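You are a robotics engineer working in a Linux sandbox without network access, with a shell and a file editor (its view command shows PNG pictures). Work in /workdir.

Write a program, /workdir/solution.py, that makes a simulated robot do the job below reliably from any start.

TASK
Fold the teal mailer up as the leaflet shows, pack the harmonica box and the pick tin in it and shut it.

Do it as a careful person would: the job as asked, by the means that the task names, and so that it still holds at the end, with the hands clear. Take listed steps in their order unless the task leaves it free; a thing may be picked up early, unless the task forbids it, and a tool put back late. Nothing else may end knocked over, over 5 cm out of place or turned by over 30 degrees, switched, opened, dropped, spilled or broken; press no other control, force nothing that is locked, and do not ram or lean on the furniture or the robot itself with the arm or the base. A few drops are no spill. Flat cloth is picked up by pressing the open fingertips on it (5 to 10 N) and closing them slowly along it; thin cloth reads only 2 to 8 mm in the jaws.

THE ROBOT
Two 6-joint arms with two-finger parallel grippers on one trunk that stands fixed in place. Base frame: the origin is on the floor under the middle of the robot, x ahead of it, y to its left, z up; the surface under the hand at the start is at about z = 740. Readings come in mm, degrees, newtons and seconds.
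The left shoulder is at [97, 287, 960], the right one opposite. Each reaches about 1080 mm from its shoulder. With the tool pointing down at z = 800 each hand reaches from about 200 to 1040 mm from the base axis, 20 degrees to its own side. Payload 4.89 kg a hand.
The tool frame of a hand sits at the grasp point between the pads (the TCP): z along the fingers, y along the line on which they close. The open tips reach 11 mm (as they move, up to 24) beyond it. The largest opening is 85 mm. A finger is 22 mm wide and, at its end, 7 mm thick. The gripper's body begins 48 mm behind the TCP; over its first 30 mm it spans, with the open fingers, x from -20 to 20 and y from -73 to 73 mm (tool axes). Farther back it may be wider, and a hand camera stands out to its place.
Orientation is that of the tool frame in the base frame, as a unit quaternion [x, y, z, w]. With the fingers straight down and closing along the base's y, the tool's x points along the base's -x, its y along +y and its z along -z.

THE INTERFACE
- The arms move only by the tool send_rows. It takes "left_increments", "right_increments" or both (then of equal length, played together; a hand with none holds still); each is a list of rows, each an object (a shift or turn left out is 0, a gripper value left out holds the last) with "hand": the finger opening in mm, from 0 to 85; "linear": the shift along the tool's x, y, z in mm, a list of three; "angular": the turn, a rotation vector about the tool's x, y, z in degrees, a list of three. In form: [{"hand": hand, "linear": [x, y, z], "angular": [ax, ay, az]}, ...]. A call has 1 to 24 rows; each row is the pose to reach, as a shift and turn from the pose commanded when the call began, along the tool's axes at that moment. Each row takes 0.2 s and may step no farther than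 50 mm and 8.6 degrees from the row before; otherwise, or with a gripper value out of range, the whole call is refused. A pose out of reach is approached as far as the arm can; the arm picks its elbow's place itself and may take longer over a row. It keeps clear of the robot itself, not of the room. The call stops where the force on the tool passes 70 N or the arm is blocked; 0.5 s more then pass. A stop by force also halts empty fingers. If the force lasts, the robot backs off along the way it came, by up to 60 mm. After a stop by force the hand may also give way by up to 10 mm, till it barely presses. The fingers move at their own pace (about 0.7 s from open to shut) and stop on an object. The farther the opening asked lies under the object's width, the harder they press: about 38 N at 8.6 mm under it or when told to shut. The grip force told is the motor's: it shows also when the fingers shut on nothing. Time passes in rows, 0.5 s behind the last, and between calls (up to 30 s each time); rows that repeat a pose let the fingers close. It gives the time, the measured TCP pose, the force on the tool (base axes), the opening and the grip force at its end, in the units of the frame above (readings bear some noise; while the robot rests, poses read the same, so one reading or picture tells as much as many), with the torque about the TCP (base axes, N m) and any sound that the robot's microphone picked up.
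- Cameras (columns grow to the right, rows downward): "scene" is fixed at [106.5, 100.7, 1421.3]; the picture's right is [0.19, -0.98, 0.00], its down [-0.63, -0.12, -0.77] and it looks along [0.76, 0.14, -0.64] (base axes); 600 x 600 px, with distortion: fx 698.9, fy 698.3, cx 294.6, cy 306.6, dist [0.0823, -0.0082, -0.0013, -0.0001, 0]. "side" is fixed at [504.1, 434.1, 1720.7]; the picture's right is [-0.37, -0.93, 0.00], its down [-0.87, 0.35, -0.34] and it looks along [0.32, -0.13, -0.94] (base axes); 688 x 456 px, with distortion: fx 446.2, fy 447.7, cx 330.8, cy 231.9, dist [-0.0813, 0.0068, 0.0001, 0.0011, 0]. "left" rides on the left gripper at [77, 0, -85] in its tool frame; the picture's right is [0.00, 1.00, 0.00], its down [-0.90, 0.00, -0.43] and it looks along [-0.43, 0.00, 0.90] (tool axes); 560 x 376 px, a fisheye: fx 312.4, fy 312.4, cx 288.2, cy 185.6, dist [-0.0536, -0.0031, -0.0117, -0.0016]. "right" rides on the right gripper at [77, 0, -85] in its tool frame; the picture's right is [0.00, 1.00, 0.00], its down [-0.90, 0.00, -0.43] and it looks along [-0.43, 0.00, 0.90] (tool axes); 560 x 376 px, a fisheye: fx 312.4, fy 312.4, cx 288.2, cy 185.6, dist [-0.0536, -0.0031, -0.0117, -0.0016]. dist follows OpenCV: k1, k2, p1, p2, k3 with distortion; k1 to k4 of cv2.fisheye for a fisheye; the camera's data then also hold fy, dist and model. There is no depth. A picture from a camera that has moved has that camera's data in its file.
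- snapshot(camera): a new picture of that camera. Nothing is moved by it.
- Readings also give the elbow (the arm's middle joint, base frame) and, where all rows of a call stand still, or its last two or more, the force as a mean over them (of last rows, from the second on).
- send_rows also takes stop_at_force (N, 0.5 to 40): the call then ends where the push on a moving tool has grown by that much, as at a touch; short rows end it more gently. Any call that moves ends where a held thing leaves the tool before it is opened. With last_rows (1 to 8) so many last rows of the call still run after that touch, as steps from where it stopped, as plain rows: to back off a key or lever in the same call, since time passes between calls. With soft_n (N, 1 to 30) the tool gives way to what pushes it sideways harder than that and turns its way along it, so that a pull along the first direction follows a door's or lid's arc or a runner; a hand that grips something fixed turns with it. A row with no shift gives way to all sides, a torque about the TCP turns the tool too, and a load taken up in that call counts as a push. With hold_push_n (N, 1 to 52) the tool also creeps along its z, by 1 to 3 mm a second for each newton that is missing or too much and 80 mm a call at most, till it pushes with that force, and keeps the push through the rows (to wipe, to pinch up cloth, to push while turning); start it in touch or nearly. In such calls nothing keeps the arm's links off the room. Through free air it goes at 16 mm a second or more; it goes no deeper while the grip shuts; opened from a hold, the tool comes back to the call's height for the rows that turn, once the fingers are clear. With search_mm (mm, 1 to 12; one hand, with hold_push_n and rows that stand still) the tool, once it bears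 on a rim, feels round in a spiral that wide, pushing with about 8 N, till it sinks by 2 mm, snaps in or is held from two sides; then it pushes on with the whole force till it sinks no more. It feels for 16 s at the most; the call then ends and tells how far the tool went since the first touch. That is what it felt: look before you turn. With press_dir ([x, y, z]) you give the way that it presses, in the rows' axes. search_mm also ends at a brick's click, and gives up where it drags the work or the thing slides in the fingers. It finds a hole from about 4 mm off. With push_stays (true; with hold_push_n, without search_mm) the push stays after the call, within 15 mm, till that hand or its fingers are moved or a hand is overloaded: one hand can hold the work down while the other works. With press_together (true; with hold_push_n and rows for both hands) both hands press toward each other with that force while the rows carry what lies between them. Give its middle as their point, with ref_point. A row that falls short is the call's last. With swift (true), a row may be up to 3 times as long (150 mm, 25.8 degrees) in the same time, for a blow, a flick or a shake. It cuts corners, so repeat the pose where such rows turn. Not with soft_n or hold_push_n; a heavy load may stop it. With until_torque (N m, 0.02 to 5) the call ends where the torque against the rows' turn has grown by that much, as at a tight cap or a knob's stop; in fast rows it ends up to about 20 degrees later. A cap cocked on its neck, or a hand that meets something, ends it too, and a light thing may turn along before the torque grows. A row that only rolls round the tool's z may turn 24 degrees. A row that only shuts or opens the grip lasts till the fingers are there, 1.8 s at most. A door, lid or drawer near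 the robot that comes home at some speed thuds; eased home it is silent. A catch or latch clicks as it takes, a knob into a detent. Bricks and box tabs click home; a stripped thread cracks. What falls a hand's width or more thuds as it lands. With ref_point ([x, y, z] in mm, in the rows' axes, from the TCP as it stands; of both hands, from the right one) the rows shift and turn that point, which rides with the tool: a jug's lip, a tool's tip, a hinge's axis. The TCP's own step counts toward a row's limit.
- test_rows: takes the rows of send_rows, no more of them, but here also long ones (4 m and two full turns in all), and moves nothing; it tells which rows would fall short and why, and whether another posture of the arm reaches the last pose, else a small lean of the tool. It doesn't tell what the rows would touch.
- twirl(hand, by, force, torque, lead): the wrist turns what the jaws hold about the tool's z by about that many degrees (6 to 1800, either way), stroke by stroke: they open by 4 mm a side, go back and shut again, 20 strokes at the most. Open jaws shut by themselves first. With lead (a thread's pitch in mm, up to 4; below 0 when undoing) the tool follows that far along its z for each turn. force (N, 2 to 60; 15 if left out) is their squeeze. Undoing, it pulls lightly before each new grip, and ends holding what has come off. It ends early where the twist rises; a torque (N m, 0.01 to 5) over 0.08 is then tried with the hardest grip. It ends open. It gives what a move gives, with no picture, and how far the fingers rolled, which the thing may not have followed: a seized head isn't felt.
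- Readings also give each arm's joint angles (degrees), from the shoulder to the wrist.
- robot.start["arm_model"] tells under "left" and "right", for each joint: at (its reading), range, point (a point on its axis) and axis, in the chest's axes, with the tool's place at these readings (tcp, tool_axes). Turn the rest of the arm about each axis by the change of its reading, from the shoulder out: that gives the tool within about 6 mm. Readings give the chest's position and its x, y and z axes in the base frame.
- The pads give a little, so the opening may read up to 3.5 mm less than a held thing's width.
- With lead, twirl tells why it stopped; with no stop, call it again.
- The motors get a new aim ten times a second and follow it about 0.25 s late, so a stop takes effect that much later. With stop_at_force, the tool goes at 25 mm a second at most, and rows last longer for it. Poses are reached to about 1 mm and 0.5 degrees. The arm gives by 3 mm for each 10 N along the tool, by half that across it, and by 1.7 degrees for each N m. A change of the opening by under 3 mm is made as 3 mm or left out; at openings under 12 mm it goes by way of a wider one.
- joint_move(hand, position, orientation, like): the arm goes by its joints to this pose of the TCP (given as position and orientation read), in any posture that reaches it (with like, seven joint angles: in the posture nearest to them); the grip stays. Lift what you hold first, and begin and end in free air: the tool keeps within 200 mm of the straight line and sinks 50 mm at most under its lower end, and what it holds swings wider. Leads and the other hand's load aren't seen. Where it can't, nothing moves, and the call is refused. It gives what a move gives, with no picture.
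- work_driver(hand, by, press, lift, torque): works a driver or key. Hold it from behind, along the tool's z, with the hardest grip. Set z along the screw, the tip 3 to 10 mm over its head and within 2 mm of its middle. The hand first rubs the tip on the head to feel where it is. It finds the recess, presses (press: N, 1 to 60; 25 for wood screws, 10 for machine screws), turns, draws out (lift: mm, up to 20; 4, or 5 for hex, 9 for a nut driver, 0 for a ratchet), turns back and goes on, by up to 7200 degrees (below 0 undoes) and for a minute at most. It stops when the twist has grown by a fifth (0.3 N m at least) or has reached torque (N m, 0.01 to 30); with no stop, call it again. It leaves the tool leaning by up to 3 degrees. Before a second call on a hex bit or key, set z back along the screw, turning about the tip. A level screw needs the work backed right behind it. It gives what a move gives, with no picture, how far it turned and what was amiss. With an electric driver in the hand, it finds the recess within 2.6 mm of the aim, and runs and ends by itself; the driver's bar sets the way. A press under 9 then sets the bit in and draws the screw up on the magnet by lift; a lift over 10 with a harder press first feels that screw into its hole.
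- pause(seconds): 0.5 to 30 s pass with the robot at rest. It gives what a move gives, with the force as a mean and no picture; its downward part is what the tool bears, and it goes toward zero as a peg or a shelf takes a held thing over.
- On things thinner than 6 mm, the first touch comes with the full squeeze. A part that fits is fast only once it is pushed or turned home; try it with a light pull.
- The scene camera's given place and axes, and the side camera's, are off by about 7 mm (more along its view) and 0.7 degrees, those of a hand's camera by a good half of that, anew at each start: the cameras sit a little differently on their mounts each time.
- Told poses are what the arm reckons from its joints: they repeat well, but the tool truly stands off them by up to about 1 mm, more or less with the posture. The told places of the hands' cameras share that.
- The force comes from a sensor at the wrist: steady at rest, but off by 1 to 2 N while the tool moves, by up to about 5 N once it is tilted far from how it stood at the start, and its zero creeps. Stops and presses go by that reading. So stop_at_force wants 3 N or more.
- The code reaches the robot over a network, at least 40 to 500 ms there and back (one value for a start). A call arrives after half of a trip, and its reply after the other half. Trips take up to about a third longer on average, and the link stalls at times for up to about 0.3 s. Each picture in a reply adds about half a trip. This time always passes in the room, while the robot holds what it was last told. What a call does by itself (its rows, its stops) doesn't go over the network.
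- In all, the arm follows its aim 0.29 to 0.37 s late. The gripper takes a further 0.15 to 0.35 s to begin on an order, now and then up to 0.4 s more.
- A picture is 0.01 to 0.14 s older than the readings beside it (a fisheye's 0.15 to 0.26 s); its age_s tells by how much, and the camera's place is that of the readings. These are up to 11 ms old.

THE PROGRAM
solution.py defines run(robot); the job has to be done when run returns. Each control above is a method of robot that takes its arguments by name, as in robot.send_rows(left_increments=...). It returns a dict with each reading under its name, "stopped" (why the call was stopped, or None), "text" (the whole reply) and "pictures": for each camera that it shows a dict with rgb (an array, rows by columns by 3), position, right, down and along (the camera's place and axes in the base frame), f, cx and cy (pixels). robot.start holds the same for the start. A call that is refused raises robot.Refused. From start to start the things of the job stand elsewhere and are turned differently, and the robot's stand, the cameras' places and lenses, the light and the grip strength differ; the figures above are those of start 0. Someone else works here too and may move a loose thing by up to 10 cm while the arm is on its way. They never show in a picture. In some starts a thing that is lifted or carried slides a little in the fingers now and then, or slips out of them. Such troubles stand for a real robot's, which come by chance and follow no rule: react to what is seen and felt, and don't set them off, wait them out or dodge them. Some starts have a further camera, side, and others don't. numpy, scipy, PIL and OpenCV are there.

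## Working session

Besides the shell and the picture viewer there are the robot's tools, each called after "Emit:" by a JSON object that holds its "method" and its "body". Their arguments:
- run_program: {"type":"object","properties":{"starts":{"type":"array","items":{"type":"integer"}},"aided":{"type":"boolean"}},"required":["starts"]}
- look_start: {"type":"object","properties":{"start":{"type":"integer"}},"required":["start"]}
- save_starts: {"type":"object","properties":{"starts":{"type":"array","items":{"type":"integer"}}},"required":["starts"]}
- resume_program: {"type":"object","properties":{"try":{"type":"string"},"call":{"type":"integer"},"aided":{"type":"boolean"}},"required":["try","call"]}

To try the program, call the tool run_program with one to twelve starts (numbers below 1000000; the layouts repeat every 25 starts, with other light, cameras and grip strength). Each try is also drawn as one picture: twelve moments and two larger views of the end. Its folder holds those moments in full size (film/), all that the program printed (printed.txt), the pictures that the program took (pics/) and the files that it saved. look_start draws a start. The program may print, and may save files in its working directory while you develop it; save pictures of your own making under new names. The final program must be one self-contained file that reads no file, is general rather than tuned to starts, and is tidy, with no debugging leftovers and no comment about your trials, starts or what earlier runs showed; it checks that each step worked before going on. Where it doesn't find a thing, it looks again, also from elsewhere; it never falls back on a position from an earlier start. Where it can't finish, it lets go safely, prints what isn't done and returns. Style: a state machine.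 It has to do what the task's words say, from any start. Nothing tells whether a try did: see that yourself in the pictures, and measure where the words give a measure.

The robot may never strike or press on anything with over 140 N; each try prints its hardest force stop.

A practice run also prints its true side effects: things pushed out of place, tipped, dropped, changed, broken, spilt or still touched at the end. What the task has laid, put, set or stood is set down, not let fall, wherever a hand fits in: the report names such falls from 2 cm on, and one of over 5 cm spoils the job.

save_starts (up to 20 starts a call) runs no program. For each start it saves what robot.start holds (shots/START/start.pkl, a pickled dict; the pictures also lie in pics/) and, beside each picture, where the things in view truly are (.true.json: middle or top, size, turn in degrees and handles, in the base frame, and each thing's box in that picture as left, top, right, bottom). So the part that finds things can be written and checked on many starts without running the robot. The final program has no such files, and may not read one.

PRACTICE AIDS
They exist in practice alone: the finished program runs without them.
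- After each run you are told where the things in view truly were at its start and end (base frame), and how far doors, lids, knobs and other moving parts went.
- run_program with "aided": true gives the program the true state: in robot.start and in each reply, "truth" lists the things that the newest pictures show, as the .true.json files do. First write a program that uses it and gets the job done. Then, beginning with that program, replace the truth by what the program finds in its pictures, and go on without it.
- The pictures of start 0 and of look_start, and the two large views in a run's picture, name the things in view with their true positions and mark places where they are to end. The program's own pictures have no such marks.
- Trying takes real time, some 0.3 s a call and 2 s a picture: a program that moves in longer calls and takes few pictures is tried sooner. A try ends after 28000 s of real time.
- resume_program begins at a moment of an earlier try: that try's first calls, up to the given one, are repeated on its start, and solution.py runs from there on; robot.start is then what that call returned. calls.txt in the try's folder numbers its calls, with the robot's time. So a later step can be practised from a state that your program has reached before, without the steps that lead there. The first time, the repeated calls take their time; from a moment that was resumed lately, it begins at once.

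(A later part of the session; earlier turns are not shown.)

```bash
cd /workdir; cat -n src/f_job.py
```

```text
     1	# ---------------------------------------------------------------- the job
     2	# Places on the table are given in the frame of its near edge: x along it, y into the table.
     3	
     4	EDGE_PLACE = planar(-560, 53, 0)
     5	SIDE_PLACE = {1: planar(-610, 120, 52), -1: planar(-530, 175, 52)}
     6	BACK_PLACE = planar(-560, 85, 5)
     7	TIN_PLACE = vec(-280, 230, 0)
     8	HARMONICA_PLACE = vec(-880, 140, 0)
     9	HUB = vec(0, 17, CARD)
    10	ATTEMPTS = 4
    11	
    12	
    13	class Job:
    14	    """The state machine. Each state does one step, checks it and returns the next state."""
    15	
    16	    def __init__(self, robot):
    17	        self.robot, self.arms = robot, Arms(robot)
    18	        self.mounts = {(camera, k): 0.0 for camera in CAMERAS for k in range(6)}
    19	        self.table = planar(0, 0, TABLE_YAW, TABLE_Z)
    20	        self.mailer = Mailer()
    21	        self.tin = Item("pick tin", "yellow", (61, 39, 17), 4, bright_sides=False)
    22	        self.harmonica = Item("harmonica box", "red", (108, 33, 21), 0.5, bright_sides=True)
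    23	        self.side = 1
    24	        self.holder = self.grip = self.load = None
    25	        self.loose = {}
    26	        self.to_do = ["folding the mailer", "packing the pick tin", "packing the harmonica box",
    27	                      "shutting the lid"]
    28	
    29	    def run(self):
    30	        state, setbacks = self.survey, {}
    31	        while state:
    32	            try:
    33	                state = state()
    34	            except Setback as why:
    35	                step = state.__name__.replace("_", " ")
    36	                print(f"{step}: {why}")
    37	                setbacks[step, self.side] = setbacks.get((step, self.side), 0) + 1
    38	                self.let_go()
    39	                state = self.fallback(state) if setbacks[step, self.side] < ATTEMPTS else None
    40	        print("Not done: " + ", ".join(self.to_do) if self.to_do else "The mailer is packed and shut.")
    41	
    42	    def fallback(self, state):
    43	        """The state from which an interrupted step can be made anew."""
    44	        return {self.crease_back: self.lay_at_edge, self.lock_side: self.raise_side}.get(state, state)
    45	
    46	    # ---- looking
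    47	
    48	    @property
    49	    def box(self):
    50	        return self.mailer.pose()
    51	
    52	    @property
    53	    def folds(self):
    54	        return self.mailer.state
    55	
    56	    def look(self, *cameras):
    57	        return [View(camera, self.arms.take(self.robot.snapshot(camera=camera))["pictures"][camera],
    58	                     self.mounts) for camera in cameras or CAMERAS]
    59	
    60	    def hover(self, points, heading=0.0):
    61	        """Bring open hands to rest over the points, for a look."""
    62	        goals = {hand: tips_at(within_reach(hand, point, 780), pointing_down(heading), 85)
    63	                 for hand, point in points.items()}
    64	        self.arms.travel(goals, dict.fromkeys(goals, 85), then={h: [g] * 2 for h, g in goals.items()})
    65	
    66	    def see_mailer(self, views, folds=None):
    67	        """Fit the mailer's place and the given folds to the views; tell whether it fits."""
    68	        folds, believed = folds or {}, dict(self.folds)
    69	        spread = {**PLACE_SPREAD, **dict.fromkeys(folds, 8.0)}
    70	        for radius in (0, 140):
    71	            if radius:
    72	                self.folds.update(believed)
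    73	                for reach, turns in ((radius, np.arange(-40, 41, 8)), (30, np.arange(-6, 7, 3))):
    74	                    search(self.mailer, views, (self.box, reach, reach), self.folds["yaw"] + turns,
    75	                           CARD + 0.4 * self.folds["back"], 4)
    76	            for fold, angles in folds.items():
    77	                scan(self.mailer, views, fold, angles)
    78	            count, _ = refine(self.mailer, views, spread)
    79	            if count > 40 and agreement(self.mailer, views) > 0.9:
    80	                return True
    81	        self.folds.update(believed)
    82	        return False
    83	
    84	    def find_mailer(self, folds=None):
    85	        """Look at the free mailer from both sides, and from other places if need be."""
    86	        folds = {**self.loose, **(folds or {})}
    87	        for ahead, heading, height in ((30, 0, 0), (-40, -30, 60), (90, 25, 60)):
    88	            middle = apply(self.box, (0, 25, CLEAR_HEIGHT + 15 + height)) + X * ahead
    89	            self.hover({"left": middle + 150 * Y, "right": middle - 180 * Y}, heading)
    90	            if self.see_mailer(self.look(), folds):
    91	                return
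    92	        raise Setback("the mailer is not seen as it should be")
    93	
    94	    def check_mailer(self, folds=None):
    95	        """Look at the mailer from where the hands are, and follow any slide in the fingers."""
    96	        front = self.folds["front"]
    97	        if not self.see_mailer(self.look(), folds):
    98	            raise Setback("the mailer is not as expected")
    99	        if self.holder:
   100	            self.grip = inverse(self.box @ crease("front", front)) @ self.arms.aim[self.holder]
   101	
   102	    def see_item(self, item, views, area):
   103	        """Search the area for the item; tell whether a view bears the find out."""
   104	        believed, top = dict(item.state), item.state.get("z", 0.0) + item.height
   105	        level = planar(area[0][0, 3], area[0][1, 3], yaw_of(area[0]), TABLE_Z)
   106	        search(item, views, (level, *area[1:]), range(0, 180, 15), top, 4)
   107	        search(item, views, (planar(item.state["x"], item.state["y"], 0, TABLE_Z), 20, 20),
   108	               range(0, 180, 6), top, 2)
   109	        refine(item, views, PLACE_SPREAD, (5, 3, 3))
   110	        if any(agreement(item, [view]) > 0.8 for view in views):
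   111	            return True
   112	        item.state = believed
   113	        return False
   114	
   115	    def find_item(self, item, hand):
   116	        """Search the near part of the table, from several places if need be."""
   117	        item.state["z"] = 0.0
   118	        for along in (None, -300, -480) if hand == "right" else (None, -1050, -800, -600):
   119	            if along:
   120	                self.hover({hand: apply(self.table, (along, 120, 320))})
   121	            if self.see_item(item, self.look("scene", hand), (self.table @ shift(-730, 160, 0), 560, 165)):
   122	                return
   123	        raise Setback(f"the {item.name} is not found")
   124	
   125	    # ---- handling
   126	
   127	    def move(self, paths, grip=None, speed=45.0):
   128	        """Move along paths that are given in the mailer's frame."""
   129	        self.arms.move({hand: [self.box @ pose for pose in path] for hand, path in paths.items()},
   130	                       grip, speed)
   131	
   132	    def reach(self, paths, grip=None, height=CLEAR_HEIGHT):
   133	        """As move, but come to the first poses from above."""
   134	        paths = {hand: [self.box @ pose for pose in path] for hand, path in paths.items()}
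   135	        self.arms.travel({hand: path[0] for hand, path in paths.items()}, grip, height,
   136	                         {hand: path[1:] for hand, path in paths.items()})
   137	
   138	    def held(self, front):
   139	        """The holding hand's pose, in the mailer's frame, with the front wall at this angle."""
   140	        return crease("front", front) @ self.grip
   141	
   142	    def pinch_front(self, hand):
   143	        self.arms.grasp(hand, 0, 1.5, 6)
   144	        self.holder = hand
   145	        self.grip = inverse(self.box @ crease("front", self.folds["front"])) @ self.arms.aim[hand]
   146	
   147	    def hold_at(self, side, place):
   148	        """Have this side's hand hold the front wall upright, with the mailer at the place."""
   149	        hand = SIDE_NAME[side]
   150	        if self.holder != hand:
   151	            self.find_mailer()
   152	            pinch = crease("front", self.folds["front"]) @ front_pinch(side)
   153	            self.reach({hand: [backed(pinch, 70), pinch, pinch]}, {hand: 36})
   154	            self.pinch_front(hand)
   155	        start, goal = self.box, self.table @ place
   156	        path = [start @ self.held(angle) for angle in steps(self.folds["front"], 90, 7)]
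   157	        if len(path) > 1 or distance(start, goal) > 15 or abs(wrap(yaw_of(goal) - yaw_of(start))) > 4:
   158	            path += [blend(start, goal, part) @ self.held(90) for part in steps(0, 1, 0.12) + [1, 1]]
   159	            self.arms.move({hand: path}, speed=25)
   160	            self.mailer.put(goal)
   161	            self.folds["front"] = 90.0
   162	            self.check_mailer({"back": range(25, 95, 8)})
   163	
   164	    def let_go(self):
   165	        """Set down what is carried, open the fingers and draw both hands up and away."""
   166	        arms = self.arms
   167	        for hand in HANDS:
   168	            try:
   169	                if self.load and hand in arms.holds:
   170	                    arms.travel({hand: raised(self.load, 6)}, height=0)
   171	                    arms.lower(hand, 12)
   172	                arms.holds.pop(hand, None)
   173	                arms.set_fingers(hand, min(85, arms.opening(hand) + 20))
   174	            except Setback as why:
   175	                print(f"letting go: {why}")
   176	        self.holder = self.load = None
   177	        for hand in HANDS:
   178	            try:
   179	                away = backed(arms.aim[hand], 80 if arms.aim[hand][2, 3] < TABLE_Z + CLEAR_HEIGHT else 0)
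   180	                arms.move({hand: [away, raised(away, max(0, TABLE_Z + CLEAR_HEIGHT - away[2, 3]))]}, speed=30)
   181	            except Setback as why:
   182	                print(f"drawing back: {why}")
   183	
   184	    def approach(self, item, hand, pose_over):
   185	        """Come over the item until a look from there finds it where the hand is aimed."""
   186	        for _ in range(5):
   187	            aimed, pose = item.pose(), raised(pose_over(), 90)
   188	            self.arms.travel({hand: pose}, {hand: 85}, then={hand: [pose] * 2},
   189	                             height=CLEAR_HEIGHT if distance(self.arms.aim[hand], pose) > 130 else 0)
   190	            if not self.see_item(item, self.look(hand), (aimed, 50, 50)):
   191	                self.find_item(item, hand)
   192	            elif distance(aimed, item.pose()) < 15:
   193	                return
   194	        raise Setback(f"the {item.name} does not stay in place")
   195	
   196	    def pick(self, item, hand, lengthwise):
   197	        """Take the item from the table, with the jaws across its length or its width."""
   198	        width = item.length if lengthwise else item.width
   199	
   200	        def grasp_pose():
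   201	            heading = wrap(item.state["yaw"] + (90 if lengthwise else 0) + 10, 180) - 10
   202	            return tips_at(apply(item.pose(), (0, 0, item.height - 11.5)), pointing_down(heading), width)
   203	
   204	        self.approach(item, hand, grasp_pose)
   205	        pose = grasp_pose()
   206	        self.arms.move({hand: [raised(pose, 45), pose, pose]}, {hand: min(85, width + 26)}, speed=22)
   207	        self.arms.grasp(hand, width - 4.5, width - 2.5, width + 4)
   208	        self.load = pose
   209	        return width
   210	
   211	    def drag(self, presses, motions, depth):
   212	        """Press fingertips on something and lead it over the table through the motions."""
   213	        self.arms.travel({hand: raised(pose, 35) for hand, pose in presses.items()},
   214	                         dict.fromkeys(presses, 0), height=100)
   215	        down = {hand: raised(pose, -depth) for hand, pose in presses.items()}
   216	        paths = {}
   217	        for hand, pose in down.items():
   218	            tip = apply(pose, (0, 0, tip_reach(0)))
   219	            path = [shift(*(apply(motion, tip) - tip)) @ pose for motion in motions]
   220	            paths[hand] = [raised(presses[hand], 4), pose, pose] + path + [path[-1], raised(path[-1], 25)]
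   221	        self.arms.move(paths, speed=18)
   222	
   223	    # ---- states
   224	
   225	    def survey(self):
   226	        """Find the blank and the table's edge, and measure on the blank how the cameras sit."""
   227	        self.mounts.update(dict.fromkeys(self.mounts, 0.0))
   228	        area = (planar(750, 280, TABLE_YAW, TABLE_Z), 500, 240)
   229	        for ahead in (None, 550, 720):
   230	            if ahead:
   231	                self.hover({"left": vec(ahead, 520, TABLE_Z + 340), "right": vec(ahead - 100, -50, TABLE_Z + 340)})
   232	            views = self.look()
   233	            self.mailer.put(area[0])
   234	            search(self.mailer, views, area, range(0, 360, 8), CARD, 6)
   235	            refine(self.mailer, views, PLACE_SPREAD, (16, 10, 6, 3), CAMERAS)
   236	            if agreement(self.mailer, views) > 0.85:
   237	                break
   238	        else:
   239	            raise Setback("the blank is not found")
   240	        middle = apply(self.box, (0, 45, 0))
   241	        for left_heading, right_heading, height in ((50, 20, 230), (-70, 90, 310)):
   242	            goals = {"left": tips_at(within_reach("left", middle + Z * height, 760),
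   243	                                     pointing_down(left_heading), 85),
   244	                     "right": tips_at(within_reach("right", middle + vec(-220, -240, height), 760),
   245	                                      pointing_down(right_heading, 12), 85)}
   246	            self.arms.move({hand: [goal] * 4 for hand, goal in goals.items()})
   247	            views += self.look("left", "right")
   248	        _, doubt = refine(self.mailer, views, PLACE_SPREAD, (12, 8, 5, 3, 3), CAMERAS)
   249	        if min(agreement(self.mailer, [view]) for view in views) < 0.7 or max(doubt["x"], doubt["y"]) > 1:
   250	            raise Setback("the views of the blank do not agree")
   251	        self.table, contrast = find_table_edge(views)
   252	        if contrast < 0.25:
   253	            raise Setback("the table's edge is not clear")
   254	        return self.park_tin
   255	
   256	    def park_tin(self):
   257	        """Set the tin aside, off the stretch of the table's edge that the folding needs."""
   258	        self.find_item(self.tin, "right")
   259	        width = self.pick(self.tin, "right", lengthwise=False)
   260	        place = apply(self.table, TIN_PLACE)
   261	        pose = tips_at(place + Z * (self.tin.height - 11.5), pointing_down(wrap(yaw_of(self.load) + 180, 180)), width)
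   262	        pose = frame(pointing_down(70), pose[:3, 3])
   263	        self.arms.move({"right": [raised(self.load, 18), raised(pose, 18), raised(pose, 4), pose, pose]})
   264	        self.arms.set_fingers("right", width + 20)
< truncated lines 265-320 >
... self.loose.update(front=range(0, 95, 10), back=range(25, 95, 8))
   321	        return self.fold_ears
   322	
   323	    def fold_ears(self):
   324	        """Fold the side's two ears well in, since they spring back by half."""
   325	        side, hand = self.side, SIDE_NAME[self.side]
   326	        self.hold_at(-side, SIDE_PLACE[side])
   327	        out = shift(side * 40, 0, 0)
   328	        for wall in ("front", "back"):
   329	            ear, tilt = f"{hand} {wall} ear", self.folds[wall]
   330	            most = np.interp(tilt, (50, 80), (125, 156))
   331	            path = [ear_push(side, wall, tilt, angle) for angle in [-22] + steps(-22, most, 20) + [most]
   332	                    + steps(most, 60, 28)]
   333	            if wall == "front":
   334	                self.reach({hand: [backed(path[0], 70), backed(path[0], 25)]}, {hand: 0}, height=150)
   335	            else:
   336	                path = [out @ path[0]] + path
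   337	            self.move({hand: path + [out @ out @ path[-1]]})
   338	            self.folds[ear] = most / 2
   339	            self.loose[ear] = (0, 30, 60, 85)
   340	        self.check_mailer({f"{hand} {wall} ear": (0, 30, 60, 85) for wall in ("front", "back")})
   341	        if min(self.folds[f"{hand} {wall} ear"] for wall in ("front", "back")) < 25:
   342	            raise Setback("an ear still sticks out")
   343	        return self.raise_side
   344	
   345	    def raise_side(self):
   346	        """Lift the mailer a little, get a fingertip under the side flap and stand it up."""
   347	        side, hand = self.side, SIDE_NAME[self.side]
   348	        fresh = self.holder is None
   349	        self.hold_at(-side, SIDE_PLACE[side])
   350	        if fresh:
   351	            self.reach({hand: [side_scoop(side, 232, 130)]}, {hand: 0})
   352	        # A front wall that is not locked yet is eased back, so that the floor hangs level.
   353	        lift, sweep = (48, 60) if side > 0 else (90, 90)
   354	        eased = [self.held(angle) for angle in steps(90, lift, 8)]
   355	        self.loose.update({hand + " outer": range(0, 95, 15)})
   356	        self.move({hand: [side_scoop(side, 232, 70)], self.holder: eased})
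   357	        self.move({hand: [side_scoop(side, 232, 2), side_scoop(side, 205, 2), side_push(side, 12, 116, 50),
   358	                          side_push(side, 20, 115, 50), side_push(side, 30, 113, 50)]
   359	                   + [side_push(side, *point) for point in SIDE_SWEEP],
   360	                   self.holder: [raised(eased[-1], 42)] * 3 + [raised(self.held(sweep), 15), self.held(sweep)]},
   361	                  speed=35)
   362	        self.move({self.holder: [self.held(angle) for angle in steps(sweep, 90, 8) + [90, 90]]})
   363	        self.folds.update({hand + " outer": 88.0, hand + " front ear": 88.0, hand + " back ear": 88.0,
   364	                           hand + " top": 6.0, hand + " inner": 6.0})
   365	        self.check_mailer({hand + " outer": range(0, 95, 15)})
   366	        if self.folds[hand + " outer"] < 70:
   367	            raise Setback("the side wall is not up")
   368	        return self.lock_side
   369	
   370	    def lock_side(self):
   371	        """Roll the inner wall over the ears, squeeze it upright and press its tab home."""
   372	        side, hand, arms = self.side, SIDE_NAME[self.side], self.arms
   373	        behind = touching(vec(side * 81.5, -5, 90), leaning_in(side, 35), -side * X, 56)
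   374	        behind = touching(vec(side * 81.5, -5, 90), leaning_in(side, 35), -side * X)
   375	        self.loose.update({hand + " top": range(0, 95, 15), hand + " inner": range(0, 115, 15)})
   376	        arms.clicked = False
   377	        self.move({hand: [behind] * 4}, {hand: 56})
   378	        self.move({hand: [inner_finger(side, x, z, 56, lean) for x, z, lean in INNER_ROLL]})
   379	        for width in (30, 18, 6):
   380	            span = max(width, 10)
   381	            self.move({hand: [inner_finger(side, 85.5 - span, 20, span)] * 3}, {hand: width})
   382	        if not 7 < arms.opening(hand) < 13:
   383	            raise Setback(f"the doubled wall reads {arms.opening(hand):.1f} mm")
   384	        self.move({hand: [inner_finger(side, 69.7, 20, 20)]}, {hand: 20})
   385	        self.move({hand: [inner_finger(side, 69.7, 80, 20)]})
   386	        self.move({hand: [wall_top_press(side, 72)] * 2}, {hand: 0})
   387	        for z in (55, 51, 47):
   388	            self.move({hand: [wall_top_press(side, z)] * 3 + [wall_top_press(side, 75)]}, speed=12)
   389	            if arms.clicked:
   390	                break
   391	        else:
   392	            raise Setback("the tab has not clicked")
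   393	        self.folds.update({hand + " outer": 90.0, hand + " top": 84.0, hand + " inner": 96.0})
   394	        self.loose = {fold: angles for fold, angles in self.loose.items() if fold == "back"}
   395	        self.move({hand: [wall_top_press(side, 120), shift(side * 110, 0, 0) @ wall_top_press(side, 170)]})
   396	        return self.raise_back if side > 0 else self.fold_tuck
   397	
   398	    def raise_back(self):
   399	        """Push the back wall upright; its ear slides into the locked side and stays there."""
   400	        self.hold_at(-1, BACK_PLACE)
   401	        start = self.folds["back"]
   402	        self.reach({"right": [lid_push(start - 14, 170), lid_push(start - 10)]}, {"right": 0}, height=150)
   403	        self.move({"right": [lid_push(angle) for angle in steps(start - 10, 101, 10) + [101, 101, 85, 72]]
   404	                   + [lid_push(72, 170)] * 3}, speed=28)
   405	        self.folds["back"] = 88.0
   406	        self.check_mailer({"back": range(40, 95, 8), "lid": (0,), "tuck": (0,)})
   407	        if self.folds["back"] < 80:
   408	            raise Setback("the back wall does not stay up")
   409	        return self.change_hands
   410	
   411	    def change_hands(self):
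   412	        """The right hand takes over the front wall, to free the left one for the other side."""
   413	        if self.holder:
   414	            self.move({"right": [shift(230, -40, 230) @ frame(leaning_in(1, 20), ORIGIN)]})
   415	            self.hold_at(-1, SIDE_PLACE[-1])
   416	            pinch, giver = crease("front", 90) @ front_pinch(1), self.held(90)
   417	            self.move({"right": [backed(pinch, 110), backed(pinch, 50), pinch, pinch]}, {"right": 25})
   418	            self.pinch_front("right")
   419	            self.arms.set_fingers("left", 25)
   420	            self.move({"left": [backed(giver, 70)]})
   421	            self.check_mailer()
   422	        self.side = -1
   423	        return self.fold_ears
   424	
   425	    def fold_tuck(self):
   426	        """Crease the tuck flap, not too far, as its spring keeps the lid shut; lean the lid back."""
   427	        self.hold_at(1, SIDE_PLACE[-1])
   428	        self.check_mailer({"lid": range(-30, 20, 8), "tuck": range(0, 70, 12)})
   429	        lid, tuck = self.folds["lid"], self.folds["tuck"]
   430	        pinch = tuck_pinch(lid, tuck)
   431	        self.reach({"left": [backed(pinch, 50), pinch, pinch]}, {"left": 40})
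   432	        self.arms.grasp("left", 0, 1.5, 6)
   433	        self.loose = {"lid": range(-40, 20, 8), "tuck": range(0, 90, 12)}
   434	        self.move({"left": [tuck_pinch(lid + (-60 - lid) * k, tuck + (118 - tuck) * k) for k in steps(0, 1, 0.1) + [1, 1]]
   435	                   + [tuck_pinch(-60 + 35 * k, 118 - 56 * k) for k in steps(0, 1, 0.2)]})
   436	        self.arms.set_fingers("left", 40)
   437	        self.move({"left": [backed(tuck_pinch(LID_LEAN, 62), 45)] + [wing_hand(-1, 170, 220, 30, 44, 40)] * 3})
   438	        self.folds.update(lid=LID_LEAN, tuck=60.0)
   439	        self.check_mailer(self.loose)
   440	        if self.folds["tuck"] < 35 or self.folds["lid"] > -12:
   441	            raise Setback("the tuck flap or the lid has not taken its crease")
   442	        return self.fold_wings
   443	
   444	    def roll_wing(self, side):
   445	        """Roll the wing flat against the lid and pinch it there."""
   446	        hand = SIDE_NAME[side]
   447	        self.loose[hand + " wing"] = (0, 35, 70, 100)
   448	        self.move({hand: [wing_hand(side, 160, 115, -28, 44), wing_hand(side, 116, 91, -28, 44)]
   449	                   + [wing_hand(side, x, 91, ahead, 44) for x, ahead in WING_ROLL]}, {hand: 44})
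   450	        self.move({hand: [wing_hand(side, 47, 91, 5, 6)] * 4}, {hand: 0})
   451	        if not 4.8 < self.arms.opening(hand) < 10:
   452	            raise Setback(f"the {hand} wing is not in the pinch")
   453	
   454	    def fold_wings(self):
   455	        """Fold both wings flat and keep them so a while, that they stay square to the lid."""
   456	        if self.holder is None:
   457	            self.hold_at(1, SIDE_PLACE[-1])
   458	            self.reach({"left": [wing_hand(-1, 170, 220, 30, 44, 40)]})
   459	        self.roll_wing(-1)
   460	        self.arms.set_fingers("right", 30)
   461	        self.holder = None
   462	        self.move({"right": [backed(self.held(90), 90), wing_hand(1, 170, 190, 50, 44, 45)]}, {"right": 44})
   463	        self.roll_wing(1)
   464	        self.arms.pause(4)
   465	        for width, points in ((20, [(47, 91, 17)] * 2), (44, [(52, 95, 38)] * 4 + [(78, 99, 38), (140, 125, 38)])):
   466	            self.move({hand: [wing_hand(side, *point, width) for point in points] for side, hand in SIDE_NAME.items()},
   467	                      dict.fromkeys(HANDS, width))
   468	        self.move({hand: [wing_hand(side, 200, 220, 38, 44, 30)] for side, hand in SIDE_NAME.items()})
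   469	        self.folds.update({"left wing": 100.0, "right wing": 100.0})
   470	        self.find_mailer()
   471	        if min(self.folds["left wing"], self.folds["right wing"]) < 80:
   472	            raise Setback("a wing stands too far out")
   473	        self.to_do.remove("folding the mailer")
   474	        return self.pack_tin
   475	
   476	    def pack(self, item, hand, floor):
   477	        """Carry the item in from its side, ahead of the lid, and set it down on the floor height."""
   478	        side, lengthwise = (1, True) if hand == "right" else (-1, False)
   479	        width = self.pick(item, hand, lengthwise)
   480	        seen = self.box
   481	        self.check_mailer()
   482	        if distance(seen, self.box) > 25:
   483	            raise Setback("the mailer has moved")
   484	        rest = vec(0, -8, floor + item.height - 11.5)
   485	        axes = pointing_down(90 if lengthwise else 0)
   486	
   487	        def over(x, y, z, tilt):
   488	            return tips_at(vec(x, y, z), rotation(X * tilt) @ axes, width)
   489	
   490	        start = inverse(self.box) @ self.load
   491	        self.move({hand: [raised(start, 18), over(side * 175, -32, 28, 0), over(side * 175, -32, 92, 14),
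   492	                          over(0, -32, 92, 14), over(0, -8, rest[2] + 42, 14), over(0, -8, rest[2] + 18, 3)]
   493	                   + [over(0, -8, rest[2] + 6, 0)] * 2}, speed=35)
   494	        self.arms.lower(hand, 6 + floor)
   495	        self.load = None
   496	        self.arms.set_fingers(hand, width + 5)
   497	        self.move({hand: [over(0, -8, rest[2] + 16, 0), over(0, -8, rest[2] + 42, 14)] + [over(0, -20, 150, 14)] * 3})
   498	        item.state["z"] = floor
   499	        if not self.see_item(item, self.look(hand), (self.box, 45, 30)):
   500	            raise Setback(f"the {item.name} is not seen in the mailer")
   501	        self.to_do.remove("packing the " + item.name)
   502	        self.move({hand: [over(0, -50, CLEAR_HEIGHT, 14)]})
   503	
   504	    def pack_tin(self):
   505	        self.find_item(self.tin, "right")
   506	        self.pack(self.tin, "right", CARD)
   507	        return self.fetch_harmonica
   508	
   509	    def fetch_harmonica(self):
   510	        """Slide the harmonica box to where the left hand can come straight down on it."""
   511	        item = self.harmonica
   512	        self.find_item(item, "left")
   513	        for _ in range(3):
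   514	            out = from_shoulder("left", item.pose()[:3, 3])
   515	            if np.linalg.norm(out) < 850:
   516	                return self.pack_harmonica
   517	
   518	            def press():
   519	                axes = pointing_down(math.degrees(math.atan2(out[1], out[0])), 36)
   520	                return touching(apply(item.pose(), (0, 0, item.height)) + 4 * unit(out), axes, -Z)
   521	
   522	            self.approach(item, "left", press)
   523	            way = apply(self.table, HARMONICA_PLACE) - item.pose()[:3, 3]
   524	            self.drag({"left": press()}, [shift(*way)], 3)
   525	            self.arms.move({"left": [backed(raised(self.arms.aim["left"], 60), 40)] * 3})
   526	            self.find_item(item, "left")
   527	        raise Setback("the harmonica box stays out of reach")
   528	
   529	    def pack_harmonica(self):
   530	        self.hover({"right": apply(self.box, (0, 0, CLEAR_HEIGHT + 15)) + vec(30, -180, 0)})
   531	        self.pack(self.harmonica, "left", CARD + self.tin.height)
   532	        return self.shut_lid
   533	
   534	    def shut_lid(self):
   535	        """Swing the lid over, bend the tuck flap in behind the front wall and press it home."""
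   536	        self.find_mailer({"lid": range(-40, 90, 8)})
   537	        start = self.folds["lid"] - 12
   538	        entry = lid_span(start, 80, -25)
   539	        self.reach({"right": [box_anchor(130), box_anchor(70)], "left": [backed(entry, 70)]},
   540	                   {"right": 56, "left": 80})
   541	        self.move({"right": [box_anchor(54.5)] * 2, "left": [entry]}, speed=25)
   542	        self.move({"left": [lid_span(lid, 80, -30) for lid in steps(start, 42, 10) + [42]]})
   543	        self.move({"left": [lid_span(42, 54, -32)] * 2}, {"left": 54})
   544	        for tuck in (75, 97, 117):
   545	            width, tilt = span_for(41, tuck)
   546	            self.move({"left": [lid_span(41, width, tilt)] * 2}, {"left": width})
   547	        self.move({"left": [lid_span(lid, width, span_for(lid, 117)[1]) for lid in (46, 50, 55, 60, 64, 64)]})
   548	        self.move({"left": [lid_span(65, 52, 20)] * 2}, {"left": 52})
   549	        home = lid_span(95, 52, 0)
   550	        self.move({"left": [lid_span(lid, 52, tilt) for lid, tilt in ((68, 10), (73, 3), (79, 0), (85, 0), (90, 0))]
   551	                   + [home] * 3 + [raised(home, 40)]})
   552	        self.move({"right": [box_anchor(100)]})
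   553	        self.folds.update(lid=90.0, tuck=90.0)
   554	        self.loose = {}
   555	        self.find_mailer({"lid": range(40, 91, 5), "tuck": (60, 75, 90)})
   556	        if self.folds["lid"] < 84:
   557	            raise Setback("the lid has sprung open")
   558	        self.to_do.remove("shutting the lid")
   559	        return None
   560	
   561	
   562	def run(robot):
   563	    Job(robot).run()
```

```bash
cd /workdir; sed -n 262,322p src/f_job.py; cat dev/build.py dev/shim.py
```

```text
        pose = frame(pointing_down(70), pose[:3, 3])
        self.arms.move({"right": [raised(self.load, 18), raised(pose, 18), raised(pose, 4), pose, pose]})
        self.arms.set_fingers("right", width + 20)
        self.load = None
        self.tin.put(planar(*place[:2], 70))
        return self.lay_at_edge

    def lay_at_edge(self):
        """Turn and slide the blank until its front wall juts out over the table's edge."""
        for _ in range(10):
            self.find_mailer()
            place = inverse(self.table) @ self.box
            turn, off = -yaw_of(place), EDGE_PLACE[:3, 3] - place[:3, 3]
            if abs(turn) < 6 and abs(off[0]) < 35 and abs(off[1]) < 10:
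                return self.crease_back
            hub = apply(self.box, HUB)
            goal = apply(self.table @ EDGE_PLACE, HUB + Y * (15 if abs(turn) > 35 else 0))
            if abs(turn) < 5 or np.linalg.norm(goal - hub) > 110:
                press = tips_at(hub, pointing_down(0))
                self.drag({"left": press}, [shift(*(1.1 * (goal - hub)))], 9)
                self.mailer.put(shift(*(goal - hub)) @ self.box)
                continue
            turn = float(np.clip(1.15 * turn, -55, 55))
            across = rotation(Z * (yaw_of(self.table) + 192 - turn / 2)) @ X
            presses = {hand: touching(hub - side * 100 * across, tool_axes(side * 0.3 * across - Z, -X), -Z)
                       for side, hand in SIDE_NAME.items()}
            motions = [shift(*(part * (goal - hub))) @ about(hub, Z, part * turn) for part in steps(0, 1, 0.15)]
            self.drag(presses, motions, 9)
            self.mailer.put(shift(*(goal - hub)) @ about(hub, Z, 0.75 * turn) @ self.box)
        raise Setback("the blank does not come to the table's edge")

    def crease_back(self):
        """Pinch the front wall, pin the back wall and swing the floor up against it."""
        pinch, seen = front_pinch(-1), self.box
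        flat = self.folds["back"] < 25
        ready = backed(pinch, 55)
        self.move({"left": [raised(crease("front", 45) @ backed(pinch, 30), 150), raised(backed(pinch, 60), 40),
                            ready, ready],
                   **({"right": [back_anchor(170), back_anchor(110)]} if flat else {})}, {"left": 30})
        self.check_mailer()
        if distance(seen, self.box) > 6:
            raise Setback("the blank has moved")
        self.move({"left": [pinch] * 2, **({"right": [back_anchor(25)]} if flat else {})}, {"right": 0}, speed=30)
        self.pinch_front("left")
        self.loose["back"] = range(0, 60, 8)
        if flat:
            def swing(start, end):
                return [crease("back", -angle) @ self.grip for angle in steps(start, end, 6.5)]

            self.move({"right": [back_anchor(3), back_anchor(-6), back_anchor(-6)]}, speed=15)
            self.move({"left": swing(0, 102) + swing(102, 102) + swing(102, 58)})
            away = back_anchor(0)
            self.move({"right": [backed(away, 15), shift(130, 0, 30) @ away, shift(200, -20, 150) @ away]})
            self.move({"left": swing(58, 0) + swing(0, 0) * 2})
            self.folds["back"] = 40.0
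        self.check_mailer({"back": range(0, 60, 8)})
        if self.folds["back"] < 25:
            raise Setback("the back wall has not taken its crease")
        self.loose.update(front=range(0, 95, 10), back=range(25, 95, 8))
        return self.fold_ears

"""build.py final | dev [stop=STATE] [resume=runs/NNN_startS:CALL]"""
import sys,glob,re,base64,os
parts=[open(f).read() for f in sorted(glob.glob('/workdir/src/*.py'))]
src=''.join(parts)
def dev(args):
    job=parts[-1]; states=re.findall(r'    def (\w+)\(self\):',job[job.index('# ---- states'):])
    s=src+open('/workdir/dev/shim.py').read()+'\n_STATES=%r\n_JOB_LINE=%d\n_SHIM_LINE=%d\n'%(states,''.join(parts[:-1]).count('\n'),src.count('\n'))
    for a in args:
        k,v=a.split('=')
        if k=='stop': s+='STOP_AT=%r\n'%(v if ',' not in v else (v.split(',')[0],int(v.split(',')[1])),)
        if k=='resume':
            d,c=v.split(':'); s+='RESUME=(%d,%r)\n'%(int(c),base64.b64encode(open('/workdir/%s/state_%03d.pkl'%(d,int(c)),'rb').read()))
    return s
if __name__=='__main__':
    s=src if sys.argv[1]=='final' else dev(sys.argv[2:]); compile(s,'solution.py','exec'); open('/workdir/solution.py','w').write(s); print(sys.argv[1],s.count('\n'),'lines')


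# ===== dev shim =====
import pickle, sys, base64, traceback, time
np.set_printoptions(precision=1, suppress=True, linewidth=200)
RESUME = None
STOP_AT = None
_TN = {'front': 'front wall', 'back': 'back wall', 'lid': 'lid', 'tuck': 'tuck flap'}
for _s in ('left', 'right'):
    _TN.update({_s + ' front ear': _s + ' front ear', _s + ' back ear': _s + ' back ear', _s + ' wing': _s + ' lid wing',
                _s + ' outer': _s + ' outer wall', _s + ' top': _s + ' wall top', _s + ' inner': _s + ' inner wall'})
def _ab(k): return ''.join(w[0] for w in k.split()) if ' ' in k else k[0]
def _log(*a): open('log.txt', 'a').write(' '.join(str(x) for x in a) + '\n')
class _Robot:
    def __init__(s, r):
        s.r = r; s.start = r.start; s.Refused = r.Refused; s.n = 0; s.truth = {}; s.fresh = {}; s.job = None; s.see(r.start); s.pics = []
    def see(s, r):
        t = r.get('truth')
        if isinstance(t, dict): t = t.get('things')
        if t: s.fresh = {x['name']: x for x in t}; s.truth.update(s.fresh)
        s.clock = r.get('clock')
    def where(s):
        fs = [f for f in traceback.extract_stack() if f.name in Job.__dict__ and f.name not in ('run', 'move', 'reach', 'look') and f.lineno < _SHIM_LINE and f.lineno > _JOB_LINE]
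        return '>'.join('%s:%d' % (f.name, f.lineno - _JOB_LINE) for f in fs[-2:])
    def line(s, r):
        B = s.job.box; R = B[:3, :3].T; m = s.truth.get('teal mailer'); t = ''
        if m: t = 'box%s y%.0f t%s ' % (apply(inverse(B), m['centre']).round(), wrap(m['yaw'] - yaw_of(B)), m['tilt'])
        ang = ' '.join('%s=%.0f' % (_ab(k), s.fresh['teal mailer ' + n]['now']) for k, n in _TN.items() if 'teal mailer ' + n in s.fresh and abs(s.fresh['teal mailer ' + n]['now']) > 2.5)
        _log('%d t%.0f %s %sL%s R%s w%.1f/%.1f %s %s %s' % (s.n, r['clock'], s.where(), t, (R @ r['left_force']).round(), (R @ r['right_force']).round(), r['left_opening'], r['right_opening'], ang, r.get('heard') or '', (r.get('stopped') or '')[:60]))
    def call(s, name, **kw):
        r = getattr(s.r, name)(**kw); s.n += 1; s.see(r)
        if name != 'snapshot': s.line(r)
        else: s.pics.append('%03d_%s' % (s.n, kw['camera']))
        return r
    def send_rows(s, **kw): return s.call('send_rows', **kw)
    def snapshot(s, **kw): return s.call('snapshot', **kw)
    def pause(s, **kw): return s.call('pause', **kw)
def _pack(j):
    return dict(mounts=dict(j.mounts), table=j.table, things=[dict(t.state) for t in (j.mailer, j.tin, j.harmonica)], aim=dict(j.arms.aim), holds=dict(j.arms.holds),
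                rest={k: v for k, v in j.__dict__.items() if k not in ('robot', 'arms', 'mounts', 'table', 'mailer', 'tin', 'harmonica') and not callable(v)})
def _wrap_state(name):
    f = getattr(Job, name)
    def g(j):
        R = j.robot; _log('== %s side %d call %d' % (name, j.side, R.n))
        pickle.dump((name, _pack(j)), open('state_%03d.pkl' % R.n, 'wb'))
        if STOP_AT == name or STOP_AT == (name, j.side): return None
        try: return f(j)
        except Setback as e: _log('!! SETBACK', e); raise
    g.__name__ = name; setattr(Job, name, g)
def _wrap_see():
    f, fi = Job.see_mailer, Job.see_item
    def g(j, views, folds=None, *a, **k):
        R = j.robot; before = dict(j.folds); t0 = time.process_time(); ok = f(j, views, folds, *a, **k); dt = time.process_time() - t0
        open('sees.pkl', 'ab').write(pickle.dumps((R.pics[-len(views):], 'mailer', before, folds, dict(j.folds), dict(j.mounts), dict(R.truth), R.where())))
        m = R.truth.get('teal mailer'); e = ''
        if m: e = 'err%s y%.1f' % (apply(inverse(j.box), m['centre'])[:2], wrap(m['yaw'] - j.folds['yaw']))
        _log('  see', R.where(), ok, '%.2f' % agreement(j.mailer, views), e, 'moved %.1f' % math.hypot(before['x'] - j.folds['x'], before['y'] - j.folds['y']),
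             ' '.join('%s=%.0f/%s' % (_ab(k), j.folds[k], round(R.truth.get('teal mailer ' + _TN[k], {}).get('now', -999))) for k in folds or ()), '%.1fs' % dt)
        return ok
    def gi(j, it, views, *a, **k):
        R = j.robot; before = dict(it.state); ok = fi(j, it, views, *a, **k); m = R.truth.get(it.name); e = ''
        open('sees.pkl', 'ab').write(pickle.dumps((R.pics[-len(views):], it.name, before, a, dict(it.state), dict(j.mounts), dict(R.truth), R.where())))
        if m: e = 'err%s y%.1f t%s' % (apply(inverse(it.pose()), m['centre']), wrap(m['yaw'] - it.state['yaw'], 180), m['tilt'])
        _log('  see', it.name, ok, ['%.2f' % agreement(it, [v]) for v in views], e)
        return ok
    Job.see_mailer, Job.see_item = g, gi
def run(robot):
    R = _Robot(robot); _wrap_see()
    for name in _STATES: _wrap_state(name)
    j = R.job = Job(R)
    if RESUME:
        R.n, (name, d) = RESUME[0], pickle.loads(base64.b64decode(RESUME[1]))
        j.mounts.update(d['mounts']); j.table = d['table']; j.arms.aim = d['aim']; j.arms.holds = d['holds']; j.__dict__.update(d['rest'])
        for t, s in zip((j.mailer, j.tin, j.harmonica), d['things']): t.state = s
        j.survey = getattr(j, name)
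    j.run()
    print('t=%.0f' % R.clock, ' '.join('%s=%.0f' % (_ab(k), R.truth['teal mailer ' + n]['now']) for k, n in _TN.items() if 'teal mailer ' + n in R.truth))
```

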